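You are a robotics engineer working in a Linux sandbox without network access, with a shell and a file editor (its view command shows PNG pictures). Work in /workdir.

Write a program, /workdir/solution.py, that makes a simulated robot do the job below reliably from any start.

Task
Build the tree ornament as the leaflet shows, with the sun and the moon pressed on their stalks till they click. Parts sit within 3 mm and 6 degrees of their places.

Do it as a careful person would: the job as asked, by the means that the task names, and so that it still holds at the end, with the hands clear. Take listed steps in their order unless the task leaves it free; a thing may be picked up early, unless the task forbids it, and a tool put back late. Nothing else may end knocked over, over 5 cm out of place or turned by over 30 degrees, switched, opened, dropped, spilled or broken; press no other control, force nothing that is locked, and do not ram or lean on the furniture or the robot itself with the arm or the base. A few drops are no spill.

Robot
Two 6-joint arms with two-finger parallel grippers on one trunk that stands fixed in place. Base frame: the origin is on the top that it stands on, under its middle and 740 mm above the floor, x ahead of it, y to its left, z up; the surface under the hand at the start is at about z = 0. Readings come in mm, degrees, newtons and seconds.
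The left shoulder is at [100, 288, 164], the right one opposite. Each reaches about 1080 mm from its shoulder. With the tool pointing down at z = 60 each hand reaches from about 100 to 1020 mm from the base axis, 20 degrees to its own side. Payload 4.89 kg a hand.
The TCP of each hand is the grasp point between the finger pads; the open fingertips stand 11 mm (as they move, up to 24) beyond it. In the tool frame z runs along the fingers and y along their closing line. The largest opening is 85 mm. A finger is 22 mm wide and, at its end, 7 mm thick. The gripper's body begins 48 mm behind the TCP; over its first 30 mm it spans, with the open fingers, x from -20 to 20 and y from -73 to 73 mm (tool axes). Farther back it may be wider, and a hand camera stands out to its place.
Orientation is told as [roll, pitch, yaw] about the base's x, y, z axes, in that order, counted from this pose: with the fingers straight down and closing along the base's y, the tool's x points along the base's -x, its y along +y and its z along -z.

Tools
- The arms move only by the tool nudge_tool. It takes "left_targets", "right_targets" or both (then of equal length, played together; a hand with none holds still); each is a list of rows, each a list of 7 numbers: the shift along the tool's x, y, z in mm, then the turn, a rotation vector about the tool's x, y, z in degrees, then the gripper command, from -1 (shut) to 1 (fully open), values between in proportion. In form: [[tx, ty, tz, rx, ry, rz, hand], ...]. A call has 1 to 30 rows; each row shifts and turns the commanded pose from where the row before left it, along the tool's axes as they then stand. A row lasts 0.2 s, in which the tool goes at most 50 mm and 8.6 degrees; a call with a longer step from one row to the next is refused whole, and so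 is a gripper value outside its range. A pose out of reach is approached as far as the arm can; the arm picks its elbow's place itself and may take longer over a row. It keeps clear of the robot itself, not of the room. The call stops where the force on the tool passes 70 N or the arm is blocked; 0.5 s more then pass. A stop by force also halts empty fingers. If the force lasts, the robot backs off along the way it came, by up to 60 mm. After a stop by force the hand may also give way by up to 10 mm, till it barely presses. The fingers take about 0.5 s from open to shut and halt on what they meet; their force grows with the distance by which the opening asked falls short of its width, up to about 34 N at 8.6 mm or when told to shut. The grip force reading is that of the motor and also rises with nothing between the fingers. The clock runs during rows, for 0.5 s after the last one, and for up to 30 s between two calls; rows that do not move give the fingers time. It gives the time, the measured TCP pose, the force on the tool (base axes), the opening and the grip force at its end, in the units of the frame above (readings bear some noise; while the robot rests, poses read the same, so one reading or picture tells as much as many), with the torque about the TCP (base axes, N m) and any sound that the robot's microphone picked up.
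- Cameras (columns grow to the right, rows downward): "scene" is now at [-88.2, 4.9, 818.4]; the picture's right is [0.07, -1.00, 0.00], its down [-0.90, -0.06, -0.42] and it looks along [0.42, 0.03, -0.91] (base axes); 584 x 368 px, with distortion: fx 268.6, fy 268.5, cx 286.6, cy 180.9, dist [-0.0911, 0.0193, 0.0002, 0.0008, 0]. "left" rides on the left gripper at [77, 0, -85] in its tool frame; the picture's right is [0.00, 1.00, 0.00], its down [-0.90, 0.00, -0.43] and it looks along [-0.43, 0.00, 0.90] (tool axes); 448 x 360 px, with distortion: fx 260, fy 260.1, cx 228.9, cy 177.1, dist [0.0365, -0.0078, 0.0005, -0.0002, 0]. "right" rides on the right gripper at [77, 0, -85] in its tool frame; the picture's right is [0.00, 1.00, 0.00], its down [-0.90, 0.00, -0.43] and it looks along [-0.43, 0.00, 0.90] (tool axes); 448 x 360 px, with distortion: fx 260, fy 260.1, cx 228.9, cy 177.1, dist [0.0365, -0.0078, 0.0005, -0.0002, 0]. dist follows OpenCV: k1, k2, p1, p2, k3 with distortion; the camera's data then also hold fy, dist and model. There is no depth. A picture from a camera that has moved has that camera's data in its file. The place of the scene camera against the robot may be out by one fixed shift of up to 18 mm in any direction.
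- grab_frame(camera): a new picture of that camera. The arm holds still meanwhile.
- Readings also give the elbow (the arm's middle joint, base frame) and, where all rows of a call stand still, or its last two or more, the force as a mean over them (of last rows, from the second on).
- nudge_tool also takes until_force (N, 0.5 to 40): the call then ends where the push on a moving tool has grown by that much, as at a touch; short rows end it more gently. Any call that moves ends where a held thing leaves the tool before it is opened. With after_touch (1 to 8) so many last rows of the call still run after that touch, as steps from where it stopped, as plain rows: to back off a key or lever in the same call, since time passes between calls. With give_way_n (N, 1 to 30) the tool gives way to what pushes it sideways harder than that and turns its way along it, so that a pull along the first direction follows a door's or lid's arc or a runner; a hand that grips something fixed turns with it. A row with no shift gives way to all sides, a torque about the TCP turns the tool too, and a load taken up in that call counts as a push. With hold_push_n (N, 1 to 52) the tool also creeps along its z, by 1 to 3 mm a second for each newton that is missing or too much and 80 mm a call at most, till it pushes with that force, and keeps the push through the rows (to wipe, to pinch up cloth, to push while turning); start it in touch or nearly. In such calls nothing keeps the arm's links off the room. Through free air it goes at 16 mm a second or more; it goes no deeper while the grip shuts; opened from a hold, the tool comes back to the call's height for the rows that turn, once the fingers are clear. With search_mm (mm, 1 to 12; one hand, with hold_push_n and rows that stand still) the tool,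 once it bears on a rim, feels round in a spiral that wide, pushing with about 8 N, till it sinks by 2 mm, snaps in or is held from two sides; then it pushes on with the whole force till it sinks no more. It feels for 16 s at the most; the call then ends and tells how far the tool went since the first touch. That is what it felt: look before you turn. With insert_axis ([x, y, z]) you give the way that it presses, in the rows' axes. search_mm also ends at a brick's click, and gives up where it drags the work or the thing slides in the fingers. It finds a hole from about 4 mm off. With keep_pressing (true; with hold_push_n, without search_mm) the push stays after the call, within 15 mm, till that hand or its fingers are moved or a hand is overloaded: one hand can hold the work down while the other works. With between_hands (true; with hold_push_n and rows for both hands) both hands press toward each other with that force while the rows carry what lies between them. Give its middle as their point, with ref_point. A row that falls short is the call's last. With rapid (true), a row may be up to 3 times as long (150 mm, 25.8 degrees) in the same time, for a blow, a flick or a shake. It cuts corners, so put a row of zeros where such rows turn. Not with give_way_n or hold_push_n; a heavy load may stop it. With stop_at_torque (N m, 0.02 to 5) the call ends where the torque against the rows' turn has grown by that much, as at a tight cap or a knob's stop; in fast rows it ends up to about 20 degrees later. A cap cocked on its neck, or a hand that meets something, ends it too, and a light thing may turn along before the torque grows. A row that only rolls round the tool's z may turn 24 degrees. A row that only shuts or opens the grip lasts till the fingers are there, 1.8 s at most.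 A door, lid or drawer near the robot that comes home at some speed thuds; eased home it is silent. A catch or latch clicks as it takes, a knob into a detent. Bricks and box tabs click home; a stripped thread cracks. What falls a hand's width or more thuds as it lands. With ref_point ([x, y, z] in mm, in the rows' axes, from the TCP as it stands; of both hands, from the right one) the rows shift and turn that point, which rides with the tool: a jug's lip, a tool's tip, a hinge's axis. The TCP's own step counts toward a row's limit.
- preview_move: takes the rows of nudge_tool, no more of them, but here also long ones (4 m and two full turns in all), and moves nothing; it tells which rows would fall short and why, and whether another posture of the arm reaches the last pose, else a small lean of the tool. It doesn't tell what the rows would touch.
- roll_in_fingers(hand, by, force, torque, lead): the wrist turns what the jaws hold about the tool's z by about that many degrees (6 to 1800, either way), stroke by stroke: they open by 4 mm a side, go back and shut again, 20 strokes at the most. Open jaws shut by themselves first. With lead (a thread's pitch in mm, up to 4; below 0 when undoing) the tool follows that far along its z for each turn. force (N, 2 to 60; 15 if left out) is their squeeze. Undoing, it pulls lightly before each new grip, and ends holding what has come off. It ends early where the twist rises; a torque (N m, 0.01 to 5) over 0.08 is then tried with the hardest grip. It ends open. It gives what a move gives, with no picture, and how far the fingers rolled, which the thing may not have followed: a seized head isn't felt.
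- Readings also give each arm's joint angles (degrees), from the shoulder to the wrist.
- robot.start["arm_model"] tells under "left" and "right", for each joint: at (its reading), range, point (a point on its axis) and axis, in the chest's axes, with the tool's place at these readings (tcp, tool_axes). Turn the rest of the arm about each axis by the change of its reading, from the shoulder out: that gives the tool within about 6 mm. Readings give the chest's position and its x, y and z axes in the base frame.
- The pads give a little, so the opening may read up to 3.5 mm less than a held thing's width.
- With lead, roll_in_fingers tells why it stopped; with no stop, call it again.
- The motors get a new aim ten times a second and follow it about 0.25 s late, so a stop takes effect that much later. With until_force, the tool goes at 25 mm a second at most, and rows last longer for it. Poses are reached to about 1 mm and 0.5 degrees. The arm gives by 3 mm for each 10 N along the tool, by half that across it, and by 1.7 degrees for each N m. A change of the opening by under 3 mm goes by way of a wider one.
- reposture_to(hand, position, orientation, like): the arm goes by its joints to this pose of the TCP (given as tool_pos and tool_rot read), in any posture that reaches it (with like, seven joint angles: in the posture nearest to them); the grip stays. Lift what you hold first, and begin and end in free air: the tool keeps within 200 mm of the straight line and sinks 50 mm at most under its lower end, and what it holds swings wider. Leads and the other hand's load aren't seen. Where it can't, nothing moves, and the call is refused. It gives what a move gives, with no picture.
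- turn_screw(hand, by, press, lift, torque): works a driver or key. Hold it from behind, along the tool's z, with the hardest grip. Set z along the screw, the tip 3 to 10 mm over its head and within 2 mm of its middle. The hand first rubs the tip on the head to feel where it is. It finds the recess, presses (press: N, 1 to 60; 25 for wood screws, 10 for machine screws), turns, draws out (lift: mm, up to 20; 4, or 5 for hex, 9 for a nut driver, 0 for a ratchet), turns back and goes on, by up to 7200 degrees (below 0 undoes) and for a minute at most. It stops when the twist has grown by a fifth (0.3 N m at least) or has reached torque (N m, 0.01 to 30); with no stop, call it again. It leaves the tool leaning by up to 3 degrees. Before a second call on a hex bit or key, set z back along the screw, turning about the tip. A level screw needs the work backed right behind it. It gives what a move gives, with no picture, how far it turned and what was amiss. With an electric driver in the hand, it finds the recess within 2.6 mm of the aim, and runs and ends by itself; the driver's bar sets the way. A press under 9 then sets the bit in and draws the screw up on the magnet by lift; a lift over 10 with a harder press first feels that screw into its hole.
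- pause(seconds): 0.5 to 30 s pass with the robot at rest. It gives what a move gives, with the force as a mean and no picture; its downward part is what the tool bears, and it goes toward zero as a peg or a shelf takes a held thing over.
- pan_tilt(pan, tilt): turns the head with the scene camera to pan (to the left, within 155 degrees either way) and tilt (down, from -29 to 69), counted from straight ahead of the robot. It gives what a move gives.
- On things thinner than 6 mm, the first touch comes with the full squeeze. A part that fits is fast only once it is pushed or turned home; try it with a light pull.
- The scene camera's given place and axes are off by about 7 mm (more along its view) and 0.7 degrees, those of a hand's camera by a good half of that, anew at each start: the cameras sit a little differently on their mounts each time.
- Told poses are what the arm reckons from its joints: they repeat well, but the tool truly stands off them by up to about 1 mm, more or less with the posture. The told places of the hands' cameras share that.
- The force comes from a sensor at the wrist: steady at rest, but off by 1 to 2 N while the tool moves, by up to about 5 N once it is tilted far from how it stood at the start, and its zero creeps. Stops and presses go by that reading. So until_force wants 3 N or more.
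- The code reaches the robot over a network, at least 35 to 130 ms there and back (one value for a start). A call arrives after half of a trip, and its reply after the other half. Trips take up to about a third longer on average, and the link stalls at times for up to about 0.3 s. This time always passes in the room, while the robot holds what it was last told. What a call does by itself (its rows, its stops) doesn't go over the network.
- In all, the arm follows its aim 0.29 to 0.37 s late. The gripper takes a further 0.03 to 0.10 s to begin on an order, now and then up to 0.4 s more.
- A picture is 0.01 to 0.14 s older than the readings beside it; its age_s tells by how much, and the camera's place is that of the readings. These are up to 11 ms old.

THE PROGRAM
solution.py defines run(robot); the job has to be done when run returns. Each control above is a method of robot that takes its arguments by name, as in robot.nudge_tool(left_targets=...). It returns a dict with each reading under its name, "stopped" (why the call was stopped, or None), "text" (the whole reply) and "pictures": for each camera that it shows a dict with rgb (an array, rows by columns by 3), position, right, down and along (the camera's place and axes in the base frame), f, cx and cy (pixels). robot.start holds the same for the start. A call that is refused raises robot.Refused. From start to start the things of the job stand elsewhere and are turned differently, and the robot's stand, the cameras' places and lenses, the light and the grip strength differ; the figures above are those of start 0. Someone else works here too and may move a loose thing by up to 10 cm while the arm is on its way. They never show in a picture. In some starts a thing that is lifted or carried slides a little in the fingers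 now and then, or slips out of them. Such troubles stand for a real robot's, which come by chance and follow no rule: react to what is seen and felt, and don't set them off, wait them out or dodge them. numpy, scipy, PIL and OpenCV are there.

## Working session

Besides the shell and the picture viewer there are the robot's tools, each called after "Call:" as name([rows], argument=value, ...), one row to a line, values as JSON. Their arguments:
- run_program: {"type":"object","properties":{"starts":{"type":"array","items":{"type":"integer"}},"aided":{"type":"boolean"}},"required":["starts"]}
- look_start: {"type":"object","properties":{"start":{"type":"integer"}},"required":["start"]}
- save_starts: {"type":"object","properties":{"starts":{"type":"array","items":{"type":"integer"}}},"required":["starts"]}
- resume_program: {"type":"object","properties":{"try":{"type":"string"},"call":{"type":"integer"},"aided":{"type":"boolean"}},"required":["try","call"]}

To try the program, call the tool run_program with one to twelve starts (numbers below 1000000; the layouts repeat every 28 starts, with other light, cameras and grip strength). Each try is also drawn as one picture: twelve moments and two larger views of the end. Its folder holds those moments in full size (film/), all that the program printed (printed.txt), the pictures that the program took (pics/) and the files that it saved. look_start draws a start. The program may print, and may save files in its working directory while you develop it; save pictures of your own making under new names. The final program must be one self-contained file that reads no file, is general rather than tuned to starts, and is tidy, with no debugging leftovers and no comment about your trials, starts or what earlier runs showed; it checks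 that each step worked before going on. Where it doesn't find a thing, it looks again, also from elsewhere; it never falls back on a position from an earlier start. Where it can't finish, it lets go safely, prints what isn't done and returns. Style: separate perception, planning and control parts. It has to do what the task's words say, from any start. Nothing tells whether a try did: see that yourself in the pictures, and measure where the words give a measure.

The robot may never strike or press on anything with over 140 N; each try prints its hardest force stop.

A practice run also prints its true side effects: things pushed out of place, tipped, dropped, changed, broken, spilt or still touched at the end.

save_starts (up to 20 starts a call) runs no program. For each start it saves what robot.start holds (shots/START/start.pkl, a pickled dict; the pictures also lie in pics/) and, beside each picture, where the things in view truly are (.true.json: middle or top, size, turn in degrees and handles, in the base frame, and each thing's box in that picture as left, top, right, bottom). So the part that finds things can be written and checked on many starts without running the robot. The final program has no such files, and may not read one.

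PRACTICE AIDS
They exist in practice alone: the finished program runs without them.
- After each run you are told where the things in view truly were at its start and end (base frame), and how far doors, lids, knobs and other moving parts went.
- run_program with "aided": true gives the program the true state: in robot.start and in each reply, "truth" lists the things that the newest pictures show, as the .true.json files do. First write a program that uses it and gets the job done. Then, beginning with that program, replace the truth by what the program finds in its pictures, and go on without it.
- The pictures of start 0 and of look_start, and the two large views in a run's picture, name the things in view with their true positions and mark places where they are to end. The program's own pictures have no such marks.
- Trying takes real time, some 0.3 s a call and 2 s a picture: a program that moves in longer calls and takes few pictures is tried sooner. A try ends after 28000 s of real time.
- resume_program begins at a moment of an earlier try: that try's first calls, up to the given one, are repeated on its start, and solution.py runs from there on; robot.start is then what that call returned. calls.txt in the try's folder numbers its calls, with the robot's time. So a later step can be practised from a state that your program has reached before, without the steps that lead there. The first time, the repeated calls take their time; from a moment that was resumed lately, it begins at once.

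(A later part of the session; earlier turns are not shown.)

```bash
cd /workdir && cat src/d_perception.py
```

```text
# ======================================================================================
# Perception
# ======================================================================================

# How far a pose may be off: along x, y, z and about x, y, z.
FIXED = np.zeros(6)
HAND_MOUNT = np.array([3, 3, 4, 0.5, 0.5, 0.5])
SCENE_MOUNT = np.array([12, 12, 12, 0.7, 0.7, 0.7])
SPOTTED = np.array([7, 7, 1.5, 0.2, 0.2, 3])
MEASURED = np.array([1.5, 1.5, 1, 0.1, 0.1, 0.5])
STANDING = np.array([0.7, 0.7, 0.5, 1.5, 1.5, 1])
INSERTED = np.array([1, 1, 2.5, 1, 1, 1])
LYING = np.array([6, 6, 1.5, 0, 0, 0])
DISTURBED = np.array([4, 4, 4, 4, 4, 4])
DISPLAYED = np.array([5, 0.3, 5, 0.2, 5, 0.2])


def nudged(pose, change):
    """A pose shifted and turned about its own origin by six numbers (or by each row of such)."""
    return shift(place(pose) + change[..., :3]) @ turn(change[..., 3:]) @ attitude(pose)


def sample(image, pixels):
    """An image's values at an array of pixel positions."""
    pixels = np.asarray(pixels, np.float32)
    return cv2.remap(image, pixels[..., 0], pixels[..., 1], cv2.INTER_LINEAR)


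class View:
    """A picture with its camera's pose. The robot's own body, as spheres, hides parts of it."""
    FAINTEST_EDGE, CLEAR_EDGE = 4.0, 15.0

    def __init__(self, picture, mount, robot_spheres):
        self.told = shift(picture["position"])
        axes = np.c_[picture["right"], picture["down"], picture["along"]]
        self.told[:3, :3] = Rotation.from_matrix(axes).as_matrix()
        self.mount = mount
        self.focal = np.array([picture["f"], picture.get("fy", picture["f"])])
        self.centre = np.array([picture["cx"], picture["cy"]])
        self.lens = picture.get("dist", np.zeros(5))
        self.image = cv2.GaussianBlur(np.asarray(picture["rgb"], np.float32), (0, 0), 0.6)
        self.size = np.array(self.image.shape[1::-1])
        self.spheres = robot_spheres[norm(robot_spheres[:, :3] - self.eye, axis=1) > robot_spheres[:, 3] + 10]
        across, down = (cv2.Sobel(self.image, -1, *order) / 8 for order in ((1, 0), (0, 1)))
        products = np.stack([across * across, across * down, down * down], axis=-1).sum(axis=2)
        self.slopes = cv2.GaussianBlur(products, (0, 0), 0.7)

    @property
    def eye(self):
        return place(self.told @ self.mount)

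    def project(self, points):
        local = apply(inv(self.told @ self.mount), points)
        x, y = np.clip(np.moveaxis(local[..., :2] / np.maximum(local[..., 2:], 1e-3), -1, 0), -1.5, 1.5)
        k1, k2, p1, p2, k3 = self.lens
        r2 = x * x + y * y
        radial = 1 + r2 * (k1 + r2 * (k2 + r2 * k3))
        return self.centre + self.focal * np.stack([x * radial + 2 * p1 * x * y + p2 * (r2 + 2 * x * x),
                                                    y * radial + 2 * p2 * x * y + p1 * (r2 + 2 * y * y)], axis=-1)

    def project_edges(self, pose, points, tangents):
        """Where edge points fall in the picture, and the edge's normals there."""
        pixels = self.project(apply(pose, points))
        along = unit(self.project(apply(pose, points + 0.1 * tangents)) - pixels)
        return pixels, along[..., ::-1] * (-1, 1)

    def shows(self, points, solids):
        """Which points are in the picture, with neither the robot nor a solid in front of them."""
        pixels = self.project(points)
        framed = np.all((pixels > 4) & (pixels < self.size - 5), axis=1)
        centres, radii = self.spheres[:, :3] - self.eye, 1.15 * self.spheres[:, 3]
        along = unit(points - self.eye) @ centres.T
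        between = (along > 0) & (along < norm(points - self.eye, axis=1)[:, None])
        struck = between & (np.sum(centres ** 2, axis=1) - along ** 2 < radii ** 2)
        return framed & ~struck.any(axis=1) & ~hidden(solids, self.eye, points)

    def coloured(self, colour):
        """An image that is 1 where the picture has a colour and 0 elsewhere."""
        hsv = cv2.cvtColor(self.image, cv2.COLOR_RGB2HSV)
        hue, _, brightness = np.moveaxis(hsv, -1, 0)
        brightness /= np.median(brightness)
        if colour is WALNUT:
            hue[:] = (hue - np.median(hue[(hue > 15) & (hue < 55)]) + 180) % 360 - 180
        return np.float32(np.all((hsv >= colour[0]) & (hsv <= colour[1]), axis=2))

    def visible_outline(self, shape, pose, solids):
        points, tangents = shape.outline(apply(inv(pose), [self.eye])[0])
        shown = self.shows(apply(pose, points), solids)
        return points[shown], tangents[shown]

    def support(self, poses, points, tangents):
        """How clear an edge the picture has along some of an outline's points, in each pose: 0 to 1."""
        every = 1 + len(points) // 120
        pixels, normals = self.project_edges(poses, points[::every], tangents[::every])
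        u, v = np.moveaxis(normals, -1, 0)
        squares = np.sum(sample(self.slopes, pixels) * np.stack([u * u, 2 * u * v, v * v], axis=-1), axis=-1)
        return np.tanh(np.sqrt(np.abs(squares)) / self.CLEAR_EDGE)

    def match_edges(self, shape, pose, solids, reach):
        """For the outline's points, the nearest strong edges in the picture, to a part of a pixel."""
        points, tangents = self.visible_outline(shape, pose, solids)
        pixels, normals = self.project_edges(pose, points, tangents)
        if len(points) == 0:
            return Matches(self, points, pixels, normals, 0)
        steps = np.arange(-reach - 1, reach + 1.01, 0.25)
        lines = pixels[:, None] + steps[:, None] * normals[:, None]
        aside = (normals[:, ::-1] * (-1, 1))[:, None]
        profile = np.mean([sample(self.image, lines + k * aside) for k in (-1, 0, 1)], axis=0)
        slope = norm(profile[:, 6:] - profile[:, :-6], axis=2) / 1.5
        before, here, after = slope[:, :-2], slope[:, 1:-1], slope[:, 2:]
        offsets = steps[4:-4] + 0.125 * (before - after) / np.minimum(before - 2 * here + after, -1e-6)
        peaks = (here >= before) & (here >= after) & (here > self.FAINTEST_EDGE)
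        chosen = np.argmax(peaks * here * np.exp(-0.5 * (steps[4:-4] / reach) ** 2), axis=1)
        edges = pixels + offsets[np.arange(len(points)), chosen, None] * normals
        found = peaks.any(axis=1)
        return Matches(self, points[found], edges[found], normals[found], len(points))


@dataclass
class Matches:
    """Points of an outline and the edges in one view that they were paired with."""
    view: View
    points: np.ndarray
    edges: np.ndarray
    normals: np.ndarray
    sought: int

    def misses(self, pose):
        return np.sum((self.view.project(apply(pose, self.points)) - self.edges) * self.normals, axis=1)


def rough_pose(views, shape, pose, slack, solids):
    """The pose within the slack whose outline runs best along the views' edges, by a narrowing random search."""
    outlines = {view: view.visible_outline(shape, pose, solids) for view in views}
    views = [view for view in views if len(outlines[view][0])]
    if not views:
        return pose
    chance, best = np.random.default_rng(0), np.zeros(6)
    for spread in (1.2, 0.6, 0.3, 0.1):
        trials = np.vstack([best, best + spread * chance.normal(size=(700, 6))])
        support = np.hstack([view.support(nudged(pose, trials * slack), *outlines[view]) for view in views])
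        best = trials[np.argmax(support.mean(axis=1) - 0.004 * np.sum(trials ** 2, axis=1))]
    return nudged(pose, best * slack)


def fit_outline(views, shape, pose, slack, solids, mount_slack=FIXED):
    """The pose that lays a shape's outline on the views' edges, and the share of it that agrees.

    Each view may be off by a pixel or so, as the arm's told poses are. With a mount slack, the
    views' common camera mount is fitted too and left in the views.
    """
    mounts = [view.mount for view in views]

    def misses(change, matches):
        for view, mount in zip(views, mounts):
            view.mount = nudged(mount, change[6:12] * mount_slack)
        moved = nudged(pose, change[:6] * slack)
        return np.concatenate([match.misses(moved) + match.normals @ (0.5 * drift)
                               for match, drift in zip(matches, change[12:].reshape(-1, 2))])

    def costs(change, matches, scale):
        pixels = misses(change, matches)
        return np.r_[np.sign(pixels) * scale * np.sqrt(np.log1p((pixels / scale) ** 2)), 0.7 * change]

    def guess_from(*some_views):
        return rough_pose(some_views, shape, pose, slack + mount_slack + MEASURED / 2, solids)

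    change = np.zeros(12 + 2 * len(views))
    guesses = [guess_from(view) for view in views] if mount_slack.any() else [guess_from(*views)] * len(views)
    for reach, scale in ((3, 3.0), (2, 0.8), (1.5, 0.5)):
        matches = [view.match_edges(shape, guess, solids, reach) for view, guess in zip(views, guesses)]
        change = least_squares(costs, change, args=(matches, scale), ftol=1e-3, max_nfev=20).x
        agreeing = np.sum(np.abs(misses(change, matches)) < 0.8)
        guesses = [nudged(pose, change[:6] * slack)] * len(views)
    return guesses[0], agreeing / max(sum(match.sought for match in matches), 25 * len(views))


def spot(view, shape, solids, surface=table_grid):
    """Up to three poses, the likeliest first, in which a view shows the shape's coloured patch."""
    mask = view.coloured(shape.colour)
    inner, outer = (apply(shape.lying, points) for points in shape.probes())
    middle = inner.mean(axis=0)
    places = surface(shape.grain) + middle * Z
    columns, rows = np.clip(view.project(places), 0, view.size - 1).astype(int).T
    places = places[cv2.dilate(mask, np.ones((5, 5)))[rows, columns] > 0]
    places = places[view.shows(places, solids)]
    if len(places) == 0:
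        return []
    scores = []
    for yaw in shape.yaws:
        inside, outside = (sample(mask, view.project(places[:, None] + apply(turn(Z, yaw), points - middle)))
                           for points in (inner, outer))
        scores.append(inside.mean(axis=1) - 1.5 * outside.mean(axis=1))
    scores, poses = np.array(scores), []
    while len(poses) < 3 and scores.max() > 0.5:
        row, column = np.unravel_index(scores.argmax(), scores.shape)
        near = norm(places - places[column], axis=1) < norm(outer - middle, axis=1).max()
        centre = places[near & (scores[row] > 0.95 * scores.max())].mean(axis=0)
        poses.append(shift(centre) @ turn(Z, shape.yaws[row]) @ shift(-middle) @ shape.lying)
        scores[:, near] = 0
    return poses


def visual_hull(views, colour, points, solids, known):
    """For each point of a 2-d array, how well the views agree that something of a colour is there.
    A view has no say where a solid hides the point, or where a known one lies behind it."""
    masks = [np.maximum(view.coloured(colour), view.coloured(SHADED)) for view in views]
    votes = np.array([sample(mask, view.project(points)) for view, mask in zip(views, masks)])
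    likely = votes.sum(axis=0) > 1.2
    points = points[likely]
    say = np.array([view.shows(points, solids) & ~hidden(known, view.eye, 3 * points - 2 * view.eye) for view in views])
    hull = np.zeros(likely.shape)
    hull[likely] = np.sum(votes[:, likely] * say, axis=0) / np.maximum(say.sum(axis=0), 2.5)
    return hull ** 2


def evolve(poses, score):
    """The best pose that random steps lead to from many poses, the worst of which drop out in each round."""
    scores = score(poses)
    for spread in np.geomspace(6, 0.3, 150):
        steps = CHANCE.normal(0, spread, (2, len(poses), 3))
        trials = poses @ shift(steps[0]) @ turn(3.3 * steps[1])
        results = score(trials)
        better = results > scores
        poses[better], scores[better] = trials[better], results[better]
        kept = np.argsort(-scores)[:int(0.975 * len(poses))]
        poses, scores = poses[kept], scores[kept]
    return poses[0]


def locate(views, shape, centre, solids, known):
    """A few poses near a place, the likeliest first, in which the views show a part, however it rests."""
    cell, size = 3.0, (134, 134, 64)
    corner = (centre - cell * size[0] / 2) * (1, 1, 0)
    points = corner + cell * np.moveaxis(np.indices(size), 0, -1)
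    hull = visual_hull(views, shape.colour, points.reshape(size[0], -1, 3), solids, known).reshape(size)
    probes = np.array(shape.probes()) - shape.middle

    def contrast(poses):
        cells = np.moveaxis(apply(poses[:, None], probes) - corner, -1, 0) / cell
        return map_coordinates(hull, cells, order=1).mean(axis=2) @ (1, -0.8)

    for _ in range(5):
        if hull.max() > 0.6:
            seeds = shift(CHANCE.choice(points[hull > 0.6], 5000)) @ turn(CHANCE.uniform(-180, 180, (5000, 3)))
            pose = evolve(seeds, contrast) @ shift(-shape.middle)
            yield pose
            hull[gap_to([solid.at(pose) for solid in shape.solids], points[..., None, :], 0) < 10] = 0


def find_socket(views, ball, centre, solids):
    """The direction from a ball's centre to its socket, or None where no view shows the dark hole."""
    directions = unit(np.random.default_rng(0).normal(size=(20000, 3)))
    across = unit(np.cross(directions, X))
    spokes = ring(1, 8)[0][:, :2] @ np.stack([across, np.cross(directions, across)], axis=1)
    mouths = centre + ball.flat * directions
    darkness, weights = [], []
    for view in views:
        grey = view.image.max(axis=2)
        hole, flat = (sample(grey, view.project(mouths[:, None] + radius * spokes)) for radius in (1.8, 4.8))
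        darkness.append(1 - hole.mean(axis=1) / (flat.min(axis=1) + 1))
        facing = np.maximum(np.sum(directions * unit(view.eye - mouths), axis=1) - 0.33, 0)
        telling = facing > 0
        facing[telling] *= view.shows(mouths[telling], solids)
        weights.append(facing)
    score = np.sum(np.multiply(darkness, weights), axis=0) / (np.sum(weights, axis=0) + 0.02)
    return unit(directions[score > 0.8 * score.max()].mean(axis=0)) if score.max() > 0.35 else None
```

```bash
cd /workdir && sed -i 's/\btrials\b/candidates/g' src/d_perception.py && awk 'length>120' src/*.py; dev/build.sh final && rm -rf src_v28 && cp -r src src_v28 && cp solution.py solution_final_b.py && tail -5 solution.py
```

```text
1695 lines
    except Setback as setback:
        print(f"Giving up: {setback}.")
    builder.clear_hands()
    missing = [part.name for part in world.parts if part.stands_in is not world.base]
    print(f"Not done: {', '.join(missing)}." if missing else "The ornament is built.")
```

Call:
run_program(starts=[120,121,122,123,124,125,126,127,128,129,130,131])

```text
start 120: the program ran to its end; ended at 631 s after 322 calls; force stops 0; side effects: none; picture: runs/030_start120/film.png
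truly, at the start (base frame, mm): tall wooden tree half middle [385.0, 180.0, 66.0], turned -90.0 degrees; green resin tree half middle [385.0, -240.0, 72.0], turned -90.0 degrees; short wooden tree half middle [195.0, 180.0, 53.0], turned -90.0 degrees; teal resin tree half middle [195.0, -240.0, 54.0], turned -90.0 degrees; tall wooden tree half middle [290.0, 180.0, 66.0], turned -90.0 degrees; green resin tree half middle [290.0, -240.0, 72.0], turned -90.0 degrees; long walnut stalk middle [245.0, -325.0, 86.0], turned -90.0 degrees; short walnut stalk middle [245.0, 265.0, 66.0], turned -90.0 degrees; white moon ball middle [338.0, -212.0, 27.0], turned -103.0 degrees; ornament leaflet middle [559.0, -64.0, 133.0], turned -90.0 degrees; red t-shirt middle [568.0, 377.0, 31.0], its own corners (two of the hem, then the upper outer ends) [[645.0, 384.0, 1.0], [573.0, 374.0, 1.0], [517.0, 478.0, 1.0], [622.0, 302.0, 1.0]], the middle of its top edge [483.0, 401.0, 5.0], 20% lying open; blue ornament base middle [287.0, -30.0, 28.0], turned -90.0 degrees; ornament parts board middle [285.0, -30.0, 15.0], turned -90.0 degrees
truly, at the end (base frame, mm): tall wooden tree half middle [267.0, 65.0, 77.0], turned -90.0 degrees; green resin tree half middle [268.0, -125.0, 98.0], turned 0.0 degrees; short wooden tree half middle [258.0, -30.0, 64.0], turned -90.0 degrees; teal resin tree half middle [258.0, -31.0, 80.0], turned 0.0 degrees; tall wooden tree half middle [268.0, -125.0, 77.0], turned -90.0 degrees; green resin tree half middle [267.0, 65.0, 98.0], turned 0.0 degrees; long walnut stalk middle [327.0, 18.0, 97.0], turned -30.0 degrees; short walnut stalk middle [327.0, -78.0, 77.0], turned -119.0 degrees; orange sun ball middle [327.0, 18.0, 178.0],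 turned -152.0 degrees; white moon ball middle [327.0, -78.0, 133.0], turned -87.0 degrees; red t-shirt middle [568.0, 377.0, 31.0], its own corners (two of the hem, then the upper outer ends) [[645.0, 384.0, 1.0], [573.0, 374.0, 1.0], [517.0, 478.0, 1.0], [622.0, 302.0, 1.0]], the middle of its top edge [483.0, 401.0, 5.0], 20% lying open; ornament leaflet middle [559.0, -64.0, 133.0], turned -90.0 degrees
Trying again: the left wooden half did not go into its seat.
The ornament is built.

start 121: the program ran to its end; ended at 534 s after 288 calls; force stops 0; side effects: none; picture: runs/030_start121/film.png
truly, at the start (base frame, mm): tall wooden tree half middle [335.0, 230.0, 66.0], turned -90.0 degrees; green resin tree half middle [335.0, -190.0, 72.0], turned -90.0 degrees; short wooden tree half middle [145.0, 230.0, 53.0], turned -90.0 degrees; teal resin tree half middle [145.0, -190.0, 54.0], turned -90.0 degrees; tall wooden tree half middle [240.0, 230.0, 66.0], turned -90.0 degrees; green resin tree half middle [240.0, -190.0, 72.0], turned -90.0 degrees; long walnut stalk middle [195.0, -275.0, 86.0], turned -90.0 degrees; short walnut stalk middle [195.0, 315.0, 66.0], turned -90.0 degrees; orange sun ball middle [99.0, 144.0, 31.0], turned -8.0 degrees; white moon ball middle [376.0, -259.0, 27.0], turned 20.0 degrees; ornament leaflet middle [524.0, 12.0, 133.0], turned -89.0 degrees; red t-shirt middle [518.0, 427.0, 31.0], its own corners (two of the hem, then the upper outer ends) [[595.0, 434.0, 1.0], [523.0, 424.0, 1.0], [467.0, 528.0, 1.0], [572.0, 352.0, 1.0]], the middle of its top edge [433.0, 451.0, 5.0], 20% lying open; blue ornament base middle [237.0, 20.0, 28.0], turned -90.0 degrees; ornament parts board middle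 [235.0, 20.0, 15.0], turned -90.0 degrees
truly, at the end (base frame, mm): tall wooden tree half middle [216.0, 115.0, 77.0], turned -90.0 degrees; green resin tree half middle [217.0, -75.0, 98.0], turned 0.0 degrees; short wooden tree half middle [209.0, 20.0, 64.0], turned -90.0 degrees; teal resin tree half middle [209.0, 20.0, 80.0], turned 0.0 degrees; tall wooden tree half middle [217.0, -75.0, 77.0], turned -90.0 degrees; green resin tree half middle [216.0, 115.0, 98.0], turned 0.0 degrees; long walnut stalk middle [277.0, 68.0, 97.0], turned -30.0 degrees; short walnut stalk middle [277.0, -28.0, 77.0], turned -149.0 degrees; orange sun ball middle [277.0, 68.0, 178.0], turned 7.0 degrees; white moon ball middle [277.0, -28.0, 133.0], turned 65.0 degrees; red t-shirt middle [518.0, 427.0, 31.0], its own corners (two of the hem, then the upper outer ends) [[595.0, 434.0, 1.0], [523.0, 424.0, 1.0], [467.0, 528.0, 1.0], [572.0, 352.0, 1.0]], the middle of its top edge [433.0, 451.0, 5.0], 20% lying open
The ornament is built.

start 122: the program ran to its end; ended at 718 s after 371 calls; force stops 0; side effects: none; picture: runs/030_start122/film.png
truly, at the start (base frame, mm): tall wooden tree half middle [435.0, 130.0, 66.0], turned -90.0 degrees; green resin tree half middle [435.0, -290.0, 72.0], turned -90.0 degrees; short wooden tree half middle [245.0, 130.0, 53.0], turned -90.0 degrees; teal resin tree half middle [245.0, -290.0, 54.0], turned -90.0 degrees; tall wooden tree half middle [340.0, 130.0, 66.0], turned -90.0 degrees; green resin tree half middle [340.0, -290.0, 72.0], turned -90.0 degrees; long walnut stalk middle [295.0, -375.0, 86.0], turned -90.0 degrees; short walnut stalk middle [295.0, 215.0, 66.0], turned -90.0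 degrees; orange sun ball middle [466.0, -101.0, 31.0], turned -63.0 degrees; white moon ball middle [545.0, -319.0, 13.0], turned -84.0 degrees; ornament leaflet middle [607.0, -83.0, 133.0], turned -91.0 degrees; red t-shirt middle [618.0, 327.0, 31.0], its own corners (two of the hem, then the upper outer ends) [[695.0, 334.0, 1.0], [623.0, 324.0, 1.0], [567.0, 428.0, 1.0], [672.0, 252.0, 1.0]], the middle of its top edge [533.0, 351.0, 5.0], 20% lying open; blue ornament base middle [337.0, -80.0, 28.0], turned -90.0 degrees; ornament parts board middle [335.0, -80.0, 15.0], turned -90.0 degrees
truly, at the end (base frame, mm): tall wooden tree half middle [316.0, 15.0, 77.0], turned -90.0 degrees; green resin tree half middle [317.0, -175.0, 98.0], turned 0.0 degrees; short wooden tree half middle [308.0, -80.0, 64.0], turned -90.0 degrees; teal resin tree half middle [308.0, -79.0, 80.0], turned 0.0 degrees; tall wooden tree half middle [317.0, -175.0, 77.0], turned -90.0 degrees; green resin tree half middle [316.0, 15.0, 98.0], turned 0.0 degrees; long walnut stalk middle [377.0, -32.0, 97.0], turned -30.0 degrees; short walnut stalk middle [377.0, -128.0, 77.0], turned -120.0 degrees; orange sun ball middle [377.0, -32.0, 178.0], turned -61.0 degrees; white moon ball middle [377.0, -128.0, 133.0], turned -64.0 degrees; red t-shirt middle [618.0, 327.0, 31.0], its own corners (two of the hem, then the upper outer ends) [[695.0, 334.0, 1.0], [623.0, 324.0, 1.0], [567.0, 428.0, 1.0], [672.0, 252.0, 1.0]], the middle of its top edge [533.0, 351.0, 5.0], 20% lying open; ornament leaflet middle [607.0, -83.0, 133.0], turned -91.0 degrees
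Trying again: the moon has to be taken another way.
Trying again: the moon has to be taken another way.
The ornament is built.

start 123: the program ran to its end; ended at 629 s after 313 calls; force stops 0; side effects: none; picture: runs/030_start123/film.png
truly, at the start (base frame, mm): tall wooden tree half middle [435.0, 180.0, 66.0], turned -90.0 degrees; green resin tree half middle [435.0, -240.0, 72.0], turned -90.0 degrees; short wooden tree half middle [245.0, 180.0, 53.0], turned -90.0 degrees; teal resin tree half middle [245.0, -240.0, 54.0], turned -90.0 degrees; tall wooden tree half middle [340.0, 180.0, 66.0], turned -90.0 degrees; green resin tree half middle [340.0, -240.0, 72.0], turned -90.0 degrees; long walnut stalk middle [295.0, -325.0, 86.0], turned -90.0 degrees; short walnut stalk middle [295.0, 265.0, 66.0], turned -90.0 degrees; orange sun ball middle [162.0, 189.0, 17.0], turned -126.0 degrees; white moon ball middle [196.0, -270.0, 27.0], turned 79.0 degrees; ornament leaflet middle [608.0, -62.0, 133.0], turned -92.0 degrees; red t-shirt middle [618.0, 377.0, 31.0], its own corners (two of the hem, then the upper outer ends) [[695.0, 384.0, 1.0], [623.0, 374.0, 1.0], [567.0, 478.0, 1.0], [672.0, 302.0, 1.0]], the middle of its top edge [533.0, 401.0, 5.0], 20% lying open; blue ornament base middle [337.0, -30.0, 28.0], turned -90.0 degrees; ornament parts board middle [335.0, -30.0, 15.0], turned -90.0 degrees
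truly, at the end (base frame, mm): tall wooden tree half middle [317.0, 65.0, 77.0], turned -90.0 degrees; green resin tree half middle [317.0, -125.0, 98.0], turned -180.0 degrees; short wooden tree half middle [308.0, -30.0, 64.0], turned -90.0 degrees; teal resin tree half middle [308.0, -30.0, 80.0], turned 0.0 degrees; tall wooden tree half middle [317.0, -125.0, 77.0], turned -90.0 degrees; green resin tree half middle [317.0, 65.0, 98.0], turned 0.0 degrees; long walnut stalk middle [377.0, 18.0, 97.0], turned -30.0 degrees; short walnut stalk middle [377.0, -78.0, 77.0], turned -119.0 degrees; orange sun ball middle [377.0, 18.0, 178.0], turned -124.0 degrees; white moon ball middle [377.0, -78.0, 133.0], turned 97.0 degrees; red t-shirt middle [618.0, 377.0, 31.0], its own corners (two of the hem, then the upper outer ends) [[695.0, 384.0, 1.0], [623.0, 374.0, 1.0], [567.0, 478.0, 1.0], [672.0, 302.0, 1.0]], the middle of its top edge [533.0, 401.0, 5.0], 20% lying open; ornament leaflet middle [608.0, -62.0, 133.0], turned -92.0 degrees
Trying again: the right resin half slipped out of the fingers.
The ornament is built.

start 124: the program ran to its end; ended at 569 s after 307 calls; force stops 0; side effects: none; picture: runs/030_start124/film.png
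truly, at the start (base frame, mm): tall wooden tree half middle [385.0, 180.0, 66.0], turned -90.0 degrees; green resin tree half middle [385.0, -240.0, 72.0], turned -90.0 degrees; short wooden tree half middle [195.0, 180.0, 53.0], turned -90.0 degrees; teal resin tree half middle [195.0, -240.0, 54.0], turned -90.0 degrees; tall wooden tree half middle [290.0, 180.0, 66.0], turned -90.0 degrees; green resin tree half middle [290.0, -240.0, 72.0], turned -90.0 degrees; long walnut stalk middle [245.0, -325.0, 86.0], turned -90.0 degrees; short walnut stalk middle [245.0, 265.0, 66.0], turned -90.0 degrees; white moon ball middle [392.0, -40.0, 27.0], turned -171.0 degrees; ornament leaflet middle [559.0, -70.0, 133.0], turned -92.0 degrees; red t-shirt middle [567.0, 377.0, 31.0], its own corners (two of the hem, then the upper outer ends) [[645.0, 384.0, 1.0], [573.0, 374.0, 1.0], [516.0, 478.0, 1.0], [621.0, 302.0, 1.0]], the middle of its top edge [483.0, 401.0, 5.0], 20% lying open; blue ornament base middle [287.0, -30.0, 28.0], turned -90.0 degrees; ornament parts board middle [285.0, -30.0, 15.0], turned -90.0 degrees
truly, at the end (base frame, mm): tall wooden tree half middle [266.0, 65.0, 77.0], turned -90.0 degrees; green resin tree half middle [268.0, -125.0, 98.0], turned 0.0 degrees; short wooden tree half middle [260.0, -30.0, 64.0], turned -90.0 degrees; teal resin tree half middle [260.0, -30.0, 80.0], turned 0.0 degrees; tall wooden tree half middle [268.0, -125.0, 77.0], turned -90.0 degrees; green resin tree half middle [266.0, 65.0, 98.0], turned 0.0 degrees; long walnut stalk middle [328.0, 18.0, 97.0], turned -32.0 degrees; short walnut stalk middle [327.0, -78.0, 77.0], turned -117.0 degrees; orange sun ball middle [328.0, 18.0, 178.0], turned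 71.0 degrees; white moon ball middle [327.0, -78.0, 133.0], turned -170.0 degrees; red t-shirt middle [567.0, 377.0, 31.0], its own corners (two of the hem, then the upper outer ends) [[645.0, 384.0, 1.0], [573.0, 374.0, 1.0], [516.0, 478.0, 1.0], [621.0, 302.0, 1.0]], the middle of its top edge [483.0, 401.0, 5.0], 20% lying open; ornament leaflet middle [559.0, -70.0, 133.0], turned -92.0 degrees
The ornament is built.

start 125: the program ran to its end; ended at 591 s after 304 calls; force stops 0; side effects: none; picture: runs/030_start125/film.png
truly, at the start (base frame, mm): tall wooden tree half middle [385.0, 180.0, 66.0], turned -90.0 degrees; green resin tree half middle [385.0, -240.0, 72.0], turned -90.0 degrees; short wooden tree half middle [195.0, 180.0, 53.0], turned -90.0 degrees; teal resin tree half middle [195.0, -240.0, 54.0], turned -90.0 degrees; tall wooden tree half middle [290.0, 180.0, 66.0], turned -90.0 degrees; green resin tree half middle [290.0, -240.0, 72.0], turned -90.0 degrees; long walnut stalk middle [245.0, -325.0, 86.0], turned -90.0 degrees; short walnut stalk middle [245.0, 265.0, 66.0], turned -90.0 degrees; orange sun ball middle [339.0, 225.0, 31.0], turned -43.0 degrees; white moon ball middle [240.0, 191.0, 27.0], turned 136.0 degrees; ornament leaflet middle [571.0, -1.0, 133.0], turned -89.0 degrees; red t-shirt middle [568.0, 377.0, 31.0], its own corners (two of the hem, then the upper outer ends) [[645.0, 384.0, 1.0], [573.0, 374.0, 1.0], [517.0, 478.0, 1.0], [622.0, 302.0, 1.0]], the middle of its top edge [483.0, 401.0, 5.0], 20% lying open; blue ornament base middle [287.0, -30.0, 28.0], turned -90.0 degrees; ornament parts board middle [285.0, -30.0, 15.0], turned -90.0 degrees
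truly, at the end (base frame, mm): tall wooden tree half middle [267.0, 65.0, 77.0], turned -90.0 degrees; green resin tree half middle [266.0, -125.0, 98.0], turned 0.0 degrees; short wooden tree half middle [258.0, -30.0, 64.0], turned -90.0 degrees; teal resin tree half middle [258.0, -30.0, 80.0], turned 0.0 degrees; tall wooden tree half middle [266.0, -125.0, 77.0], turned -90.0 degrees; green resin tree half middle [267.0, 65.0, 98.0], turned 0.0 degrees; long walnut stalk middle [327.0, 18.0, 97.0], turned -31.0 degrees; short walnut stalk middle [327.0, -78.0, 77.0], turned -121.0 degrees; orange sun ball middle [327.0, 18.0, 178.0], turned -72.0 degrees; white moon ball middle [327.0, -78.0, 133.0], turned 107.0 degrees; red t-shirt middle [568.0, 377.0, 31.0], its own corners (two of the hem, then the upper outer ends) [[645.0, 384.0, 1.0], [573.0, 374.0, 1.0], [517.0, 478.0, 1.0], [622.0, 302.0, 1.0]], the middle of its top edge [483.0, 401.0, 5.0], 20% lying open
The ornament is built.

start 126: the program ran to its end; ended at 584 s after 292 calls; force stops 0; side effects: none; picture: runs/030_start126/film.png
truly, at the start (base frame, mm): tall wooden tree half middle [335.0, 230.0, 66.0], turned -90.0 degrees; green resin tree half middle [335.0, -190.0, 72.0], turned -90.0 degrees; short wooden tree half middle [145.0, 230.0, 53.0], turned -90.0 degrees; teal resin tree half middle [145.0, -190.0, 54.0], turned -90.0 degrees; tall wooden tree half middle [240.0, 230.0, 66.0], turned -90.0 degrees; green resin tree half middle [240.0, -190.0, 72.0], turned -90.0 degrees; long walnut stalk middle [195.0, -275.0, 86.0], turned -90.0 degrees; orange sun ball middle [59.0, 173.0, 17.0], turned -74.0 degrees; white moon ball middle [94.0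, -180.0, 27.0], turned -93.0 degrees; red t-shirt middle [518.0, 427.0, 31.0], its own corners (two of the hem, then the upper outer ends) [[595.0, 434.0, 1.0], [523.0, 424.0, 1.0], [467.0, 528.0, 1.0], [572.0, 352.0, 1.0]], the middle of its top edge [433.0, 451.0, 5.0], 20% lying open; ornament leaflet middle [500.0, 1.0, 133.0], turned -89.0 degrees; blue ornament base middle [237.0, 20.0, 28.0], turned -90.0 degrees; ornament parts board middle [235.0, 20.0, 15.0], turned -90.0 degrees
truly, at the end (base frame, mm): tall wooden tree half middle [215.0, 115.0, 77.0], turned -90.0 degrees; green resin tree half middle [215.0, -75.0, 98.0], turned 0.0 degrees; short wooden tree half middle [207.0, 20.0, 64.0], turned -90.0 degrees; teal resin tree half middle [207.0, 20.0, 80.0], turned 0.0 degrees; tall wooden tree half middle [215.0, -75.0, 77.0], turned -90.0 degrees; green resin tree half middle [215.0, 115.0, 98.0], turned 0.0 degrees; long walnut stalk middle [276.0, 68.0, 97.0], turned -30.0 degrees; short walnut stalk middle [276.0, -28.0, 77.0], turned -145.0 degrees; orange sun ball middle [276.0, 68.0, 178.0], turned -59.0 degrees; white moon ball middle [276.0, -28.0, 133.0], turned -93.0 degrees; red t-shirt middle [518.0, 427.0, 31.0], its own corners (two of the hem, then the upper outer ends) [[595.0, 434.0, 1.0], [523.0, 424.0, 1.0], [467.0, 528.0, 1.0], [572.0, 352.0, 1.0]], the middle of its top edge [433.0, 451.0, 5.0], 20% lying open
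The ornament is built.

start 127: the program ran to its end; ended at 598 s after 290 calls; force stops 0; side effects: none; picture: runs/030_start127/film.png
truly, at the start (base frame, mm): tall wooden tree half middle [335.0, 230.0, 66.0], turned -90.0 degrees; green resin tree half middle [335.0, -190.0, 72.0], turned -90.0 degrees; short wooden tree half middle [145.0, 230.0, 53.0], turned -90.0 degrees; teal resin tree half middle [145.0, -190.0, 54.0], turned -90.0 degrees; tall wooden tree half middle [240.0, 230.0, 66.0], turned -90.0 degrees; green resin tree half middle [240.0, -190.0, 72.0], turned -90.0 degrees; long walnut stalk middle [195.0, -275.0, 86.0], turned -90.0 degrees; orange sun ball middle [104.0, -225.0, 31.0], turned 8.0 degrees; white moon ball middle [256.0, -344.0, 13.0], turned 97.0 degrees; ornament leaflet middle [510.0, 50.0, 133.0], turned -88.0 degrees; red t-shirt middle [518.0, 427.0, 31.0], its own corners (two of the hem, then the upper outer ends) [[595.0, 434.0, 1.0], [523.0, 424.0, 1.0], [467.0, 528.0, 1.0], [572.0, 352.0, 1.0]], the middle of its top edge [433.0, 451.0, 5.0], 20% lying open; blue ornament base middle [237.0, 20.0, 28.0], turned -90.0 degrees; ornament parts board middle [235.0, 20.0, 15.0], turned -90.0 degrees
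truly, at the end (base frame, mm): tall wooden tree half middle [217.0, 115.0, 77.0], turned -90.0 degrees; green resin tree half middle [218.0, -76.0, 98.0], turned 0.0 degrees; short wooden tree half middle [209.0, 20.0, 64.0], turned -90.0 degrees; teal resin tree half middle [209.0, 20.0, 80.0], turned 0.0 degrees; tall wooden tree half middle [218.0, -75.0, 77.0], turned -90.0 degrees; green resin tree half middle [217.0, 115.0, 98.0], turned 0.0 degrees; long walnut stalk middle [277.0, 68.0, 97.0], turned -30.0 degrees; short walnut stalk middle [277.0, -28.0, 77.0], turned -150.0 degrees; orange sun ball middle [277.0, 68.0, 178.0], turned 23.0 degrees; white moon ball middle [277.0, -28.0, 133.0], turned 158.0 degrees; red t-shirt middle [518.0, 427.0, 31.0], its own corners (two of the hem, then the upper outer ends) [[595.0, 434.0, 1.0], [523.0, 424.0, 1.0], [467.0, 528.0, 1.0], [572.0, 352.0, 1.0]], the middle of its top edge [433.0, 451.0, 5.0], 20% lying open; ornament leaflet middle [510.0, 50.0, 133.0], turned -88.0 degrees
The ornament is built.

start 128: the program ran to its end; ended at 555 s after 291 calls; force stops 0; side effects: none; picture: runs/030_start128/film.png
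truly, at the start (base frame, mm): tall wooden tree half middle [335.0, 180.0, 66.0], turned -90.0 degrees; green resin tree half middle [335.0, -240.0, 72.0], turned -90.0 degrees; short wooden tree half middle [145.0, 180.0, 53.0], turned -90.0 degrees; teal resin tree half middle [145.0, -240.0, 54.0], turned -90.0 degrees; tall wooden tree half middle [240.0, 180.0, 66.0], turned -90.0 degrees; green resin tree half middle [240.0, -240.0, 72.0], turned -90.0 degrees; long walnut stalk middle [195.0, -325.0, 86.0], turned -90.0 degrees; short walnut stalk middle [195.0, 265.0, 66.0], turned -90.0 degrees; orange sun ball middle [101.0, -12.0, 31.0], turned 139.0 degrees; white moon ball middle [91.0, 164.0, 27.0], turned -148.0 degrees; ornament leaflet middle [521.0, -6.0, 133.0], turned -88.0 degrees; red t-shirt middle [518.0, 377.0, 31.0], its own corners (two of the hem, then the upper outer ends) [[595.0, 384.0, 1.0], [523.0, 374.0, 1.0], [467.0, 478.0, 1.0], [572.0, 302.0, 1.0]], the middle of its top edge [433.0, 401.0, 5.0], 20% lying open; blue ornament base middle [237.0, -30.0, 28.0], turned -90.0 degrees; ornament parts board middle [235.0, -30.0, 15.0], turned -90.0 degrees
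truly, at the end (base frame, mm): tall wooden tree half middle [216.0, 65.0, 77.0], turned -90.0 degrees; green resin tree half middle [217.0, -126.0, 98.0], turned 0.0 degrees; short wooden tree half middle [208.0, -30.0, 64.0], turned -90.0 degrees; teal resin tree half middle [208.0, -31.0, 80.0], turned 0.0 degrees; tall wooden tree half middle [217.0, -125.0, 77.0], turned -90.0 degrees; green resin tree half middle [216.0, 65.0, 98.0], turned 0.0 degrees; long walnut stalk middle [277.0, 18.0, 97.0], turned -30.0 degrees; short walnut stalk middle [277.0, -78.0, 77.0], turned -120.0 degrees; orange sun ball middle [277.0, 18.0, 178.0], turned 124.0 degrees; white moon ball middle [277.0, -78.0, 133.0], turned -148.0 degrees; red t-shirt middle [518.0, 377.0, 31.0], its own corners (two of the hem, then the upper outer ends) [[595.0, 384.0, 1.0], [523.0, 374.0, 1.0], [467.0, 478.0, 1.0], [572.0, 302.0, 1.0]], the middle of its top edge [433.0, 401.0, 5.0], 20% lying open
The ornament is built.

start 129: the program ran to its end; ended at 578 s after 303 calls; force stops 0; side effects: none; picture: runs/030_start129/film.png
truly, at the start (base frame, mm): tall wooden tree half middle [335.0, 230.0, 66.0], turned -90.0 degrees; green resin tree half middle [335.0, -190.0, 72.0], turned -90.0 degrees; short wooden tree half middle [145.0, 230.0, 53.0], turned -90.0 degrees; teal resin tree half middle [145.0, -190.0, 54.0], turned -90.0 degrees; tall wooden tree half middle [240.0, 230.0, 66.0], turned -90.0 degrees; green resin tree half middle [240.0, -190.0, 72.0], turned -90.0 degrees; long walnut stalk middle [195.0, -275.0, 86.0], turned -90.0 degrees; orange sun ball middle [66.0, -148.0, 17.0], turned -142.0 degrees; white moon ball middle [339.0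, -16.0, 28.0], turned 0.0 degrees; red t-shirt middle [518.0, 427.0, 31.0], its own corners (two of the hem, then the upper outer ends) [[595.0, 434.0, 1.0], [523.0, 424.0, 1.0], [467.0, 528.0, 1.0], [572.0, 352.0, 1.0]], the middle of its top edge [433.0, 451.0, 5.0], 20% lying open; ornament leaflet middle [510.0, 25.0, 133.0], turned -86.0 degrees
truly, at the end (base frame, mm): tall wooden tree half middle [216.0, 115.0, 77.0], turned -90.0 degrees; green resin tree half middle [218.0, -75.0, 98.0], turned 0.0 degrees; short wooden tree half middle [209.0, 20.0, 64.0], turned -90.0 degrees; teal resin tree half middle [209.0, 20.0, 80.0], turned 0.0 degrees; tall wooden tree half middle [218.0, -75.0, 77.0], turned -90.0 degrees; green resin tree half middle [217.0, 114.0, 98.0], turned 0.0 degrees; long walnut stalk middle [277.0, 68.0, 97.0], turned -30.0 degrees; short walnut stalk middle [277.0, -28.0, 77.0], turned -150.0 degrees; orange sun ball middle [277.0, 68.0, 178.0], turned -157.0 degrees; white moon ball middle [277.0, -28.0, 133.0], turned 128.0 degrees; red t-shirt middle [518.0, 427.0, 31.0], its own corners (two of the hem, then the upper outer ends) [[595.0, 434.0, 1.0], [523.0, 424.0, 1.0], [467.0, 528.0, 1.0], [572.0, 352.0, 1.0]], the middle of its top edge [433.0, 451.0, 5.0], 20% lying open
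Trying again: the moon did not click.
The ornament is built.

start 130: the program ran to its end; ended at 522 s after 289 calls; force stops 0; side effects: none; picture: runs/030_start130/film.png
truly, at the start (base frame, mm): tall wooden tree half middle [385.0, 230.0, 66.0], turned -90.0 degrees; green resin tree half middle [385.0, -190.0, 72.0], turned -90.0 degrees; short wooden tree half middle [195.0, 230.0, 53.0], turned -90.0 degrees; teal resin tree half middle [195.0, -190.0, 54.0], turned -90.0 degrees; tall wooden tree half middle [290.0, 230.0, 66.0], turned -90.0 degrees; green resin tree half middle [290.0, -190.0, 72.0], turned -90.0 degrees; long walnut stalk middle [245.0, -275.0, 86.0], turned -90.0 degrees; short walnut stalk middle [245.0, 315.0, 66.0], turned -90.0 degrees; orange sun ball middle [402.0, 59.0, 31.0], turned -60.0 degrees; white moon ball middle [101.0, 189.0, 13.0], turned -38.0 degrees; ornament leaflet middle [563.0, 54.0, 133.0], turned -85.0 degrees; red t-shirt middle [568.0, 427.0, 31.0], its own corners (two of the hem, then the upper outer ends) [[645.0, 434.0, 1.0], [573.0, 424.0, 1.0], [517.0, 528.0, 1.0], [622.0, 352.0, 1.0]], the middle of its top edge [483.0, 451.0, 5.0], 20% lying open; blue ornament base middle [287.0, 20.0, 28.0], turned -90.0 degrees; ornament parts board middle [285.0, 20.0, 15.0], turned -90.0 degrees
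truly, at the end (base frame, mm): tall wooden tree half middle [267.0, 115.0, 77.0], turned -90.0 degrees; green resin tree half middle [267.0, -74.0, 98.0], turned 0.0 degrees; short wooden tree half middle [260.0, 20.0, 64.0], turned -90.0 degrees; teal resin tree half middle [260.0, 20.0, 80.0], turned 0.0 degrees; tall wooden tree half middle [267.0, -75.0, 77.0], turned -90.0 degrees; green resin tree half middle [267.0, 115.0, 98.0], turned 0.0 degrees; long walnut stalk middle [327.0, 68.0, 97.0], turned -59.0 degrees; short walnut stalk middle [327.0, -28.0, 77.0], turned -150.0 degrees; orange sun ball middle [327.0, 68.0, 178.0], turned -60.0 degrees; white moon ball middle [327.0, -28.0, 133.0], turned -38.0 degrees; red t-shirt middle [568.0, 427.0, 31.0], its own corners (two of the hem, then the upper outer ends) [[645.0, 434.0, 1.0], [573.0, 424.0, 1.0], [517.0, 528.0, 1.0], [622.0, 352.0, 1.0]], the middle of its top edge [483.0, 451.0, 5.0], 20% lying open; ornament leaflet middle [563.0, 54.0, 133.0], turned -85.0 degrees
The ornament is built.

start 131: the program ran to its end; ended at 690 s after 336 calls; force stops 0; side effects: none; picture: runs/030_start131/film.png
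truly, at the start (base frame, mm): tall wooden tree half middle [335.0, 230.0, 66.0], turned -90.0 degrees; green resin tree half middle [335.0, -190.0, 72.0], turned -90.0 degrees; short wooden tree half middle [145.0, 230.0, 53.0], turned -90.0 degrees; teal resin tree half middle [145.0, -190.0, 54.0], turned -90.0 degrees; tall wooden tree half middle [240.0, 230.0, 66.0], turned -90.0 degrees; green resin tree half middle [240.0, -190.0, 72.0], turned -90.0 degrees; long walnut stalk middle [195.0, -275.0, 86.0], turned -90.0 degrees; short walnut stalk middle [195.0, 315.0, 66.0], turned -90.0 degrees; orange sun ball middle [98.0, -228.0, 31.0], turned 58.0 degrees; white moon ball middle [150.0, -327.0, 13.0], turned 127.0 degrees; ornament leaflet middle [508.0, 27.0, 133.0], turned -91.0 degrees; red t-shirt middle [518.0, 427.0, 31.0], its own corners (two of the hem, then the upper outer ends) [[595.0, 434.0, 1.0], [523.0, 424.0, 1.0], [467.0, 528.0, 1.0], [572.0, 352.0, 1.0]], the middle of its top edge [433.0, 451.0, 5.0], 20% lying open
truly, at the end (base frame, mm): tall wooden tree half middle [216.0, 115.0, 77.0], turned -90.0 degrees; green resin tree half middle [217.0, -76.0, 98.0], turned 0.0 degrees; short wooden tree half middle [209.0, 20.0, 64.0], turned -90.0 degrees; teal resin tree half middle [209.0, 20.0, 80.0], turned 0.0 degrees; tall wooden tree half middle [217.0, -76.0, 77.0], turned -90.0 degrees; green resin tree half middle [216.0, 115.0, 98.0], turned 0.0 degrees; long walnut stalk middle [276.0, 67.0, 97.0], turned -30.0 degrees; short walnut stalk middle [276.0, -28.0, 77.0], turned -144.0 degrees; orange sun ball middle [276.0, 67.0, 178.0], turned 73.0 degrees; white moon ball middle [276.0, -28.0, 133.0], turned 158.0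 degrees; red t-shirt middle [518.0, 427.0, 31.0], its own corners (two of the hem, then the upper outer ends) [[595.0, 434.0, 1.0], [523.0, 424.0, 1.0], [467.0, 528.0, 1.0], [572.0, 352.0, 1.0]], the middle of its top edge [433.0, 451.0, 5.0], 20% lying open; ornament leaflet middle [508.0, 27.0, 133.0], turned -91.0 degrees
The ornament is built.
```

View /workdir/runs/030_start123/film.png

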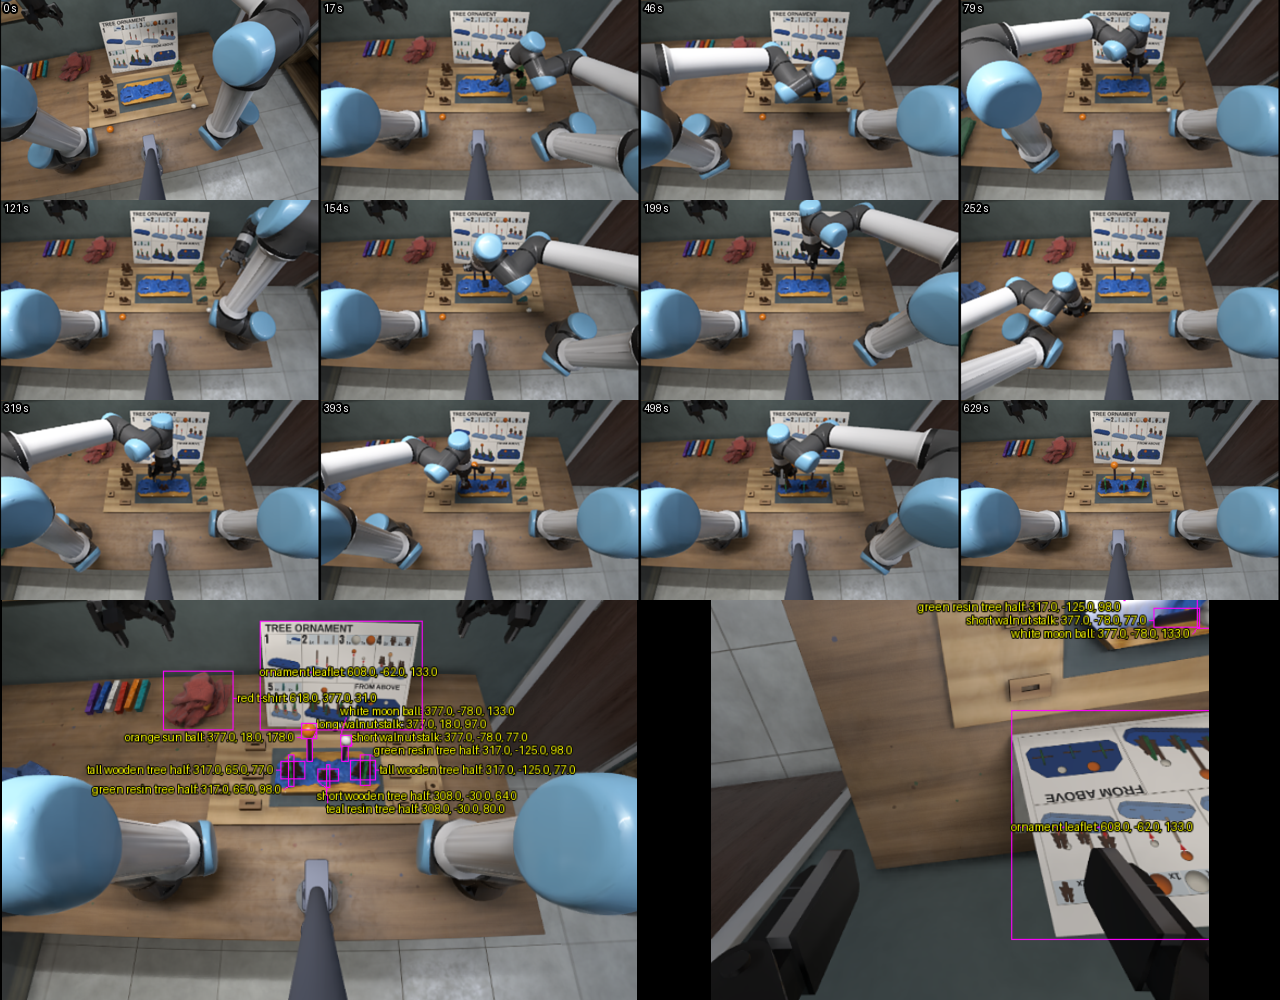

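View /workdir/runs/030_start129/film.png

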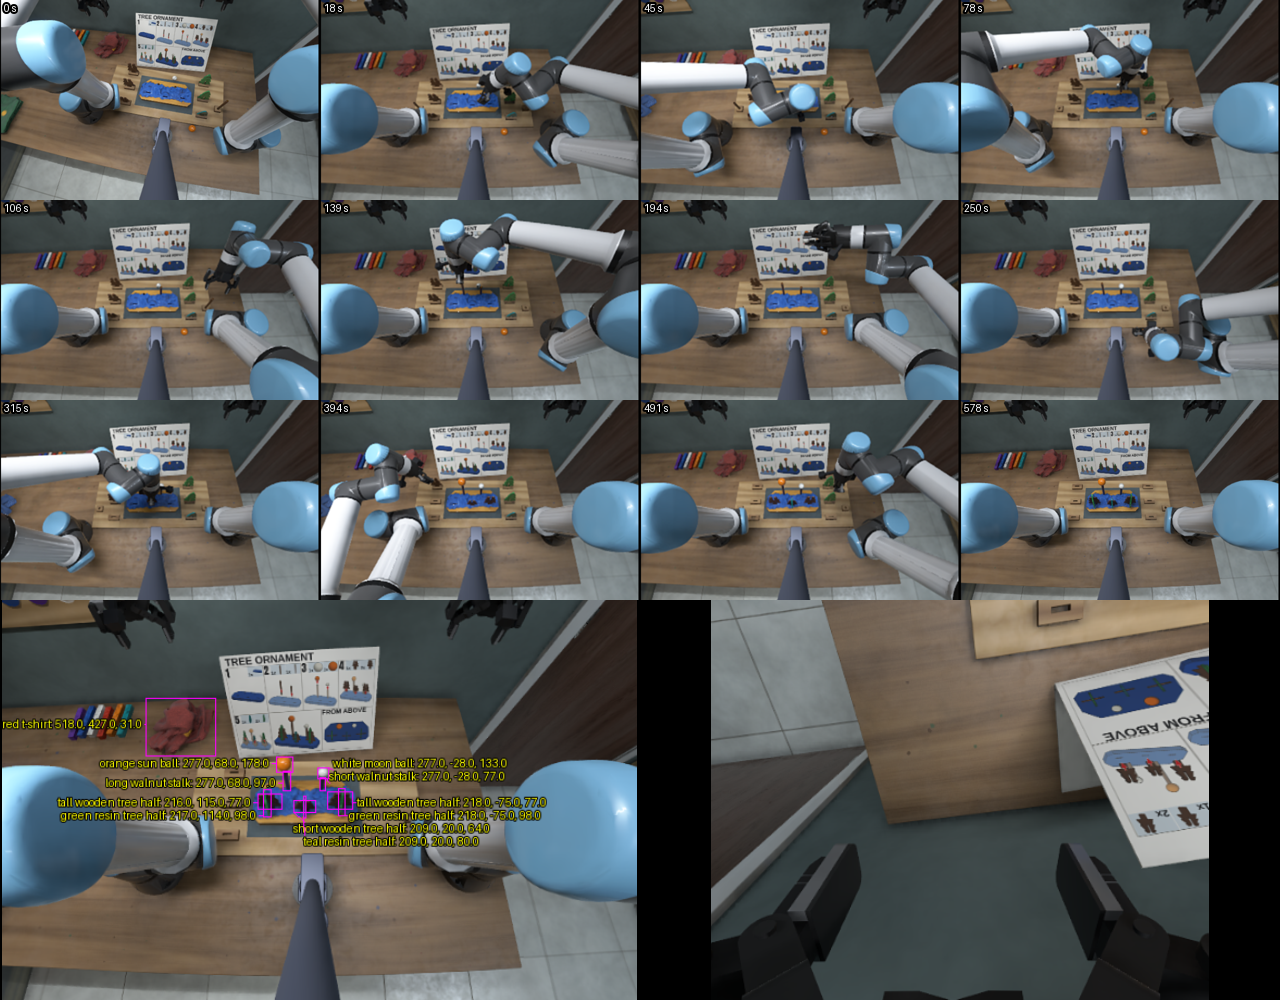

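```bash
cd /workdir; ls runs/030_start129; cat runs/030_start129/printed.txt; cmp solution.py solution_final_b.py && echo same; grep -rl -i "leant" runs/030_* --include=*.txt --include=*.json | head
```

```text
calls.txt
film
film.png
pics
printed.txt
solution.py
Trying again: the moon did not click.
The ornament is built.
same
```

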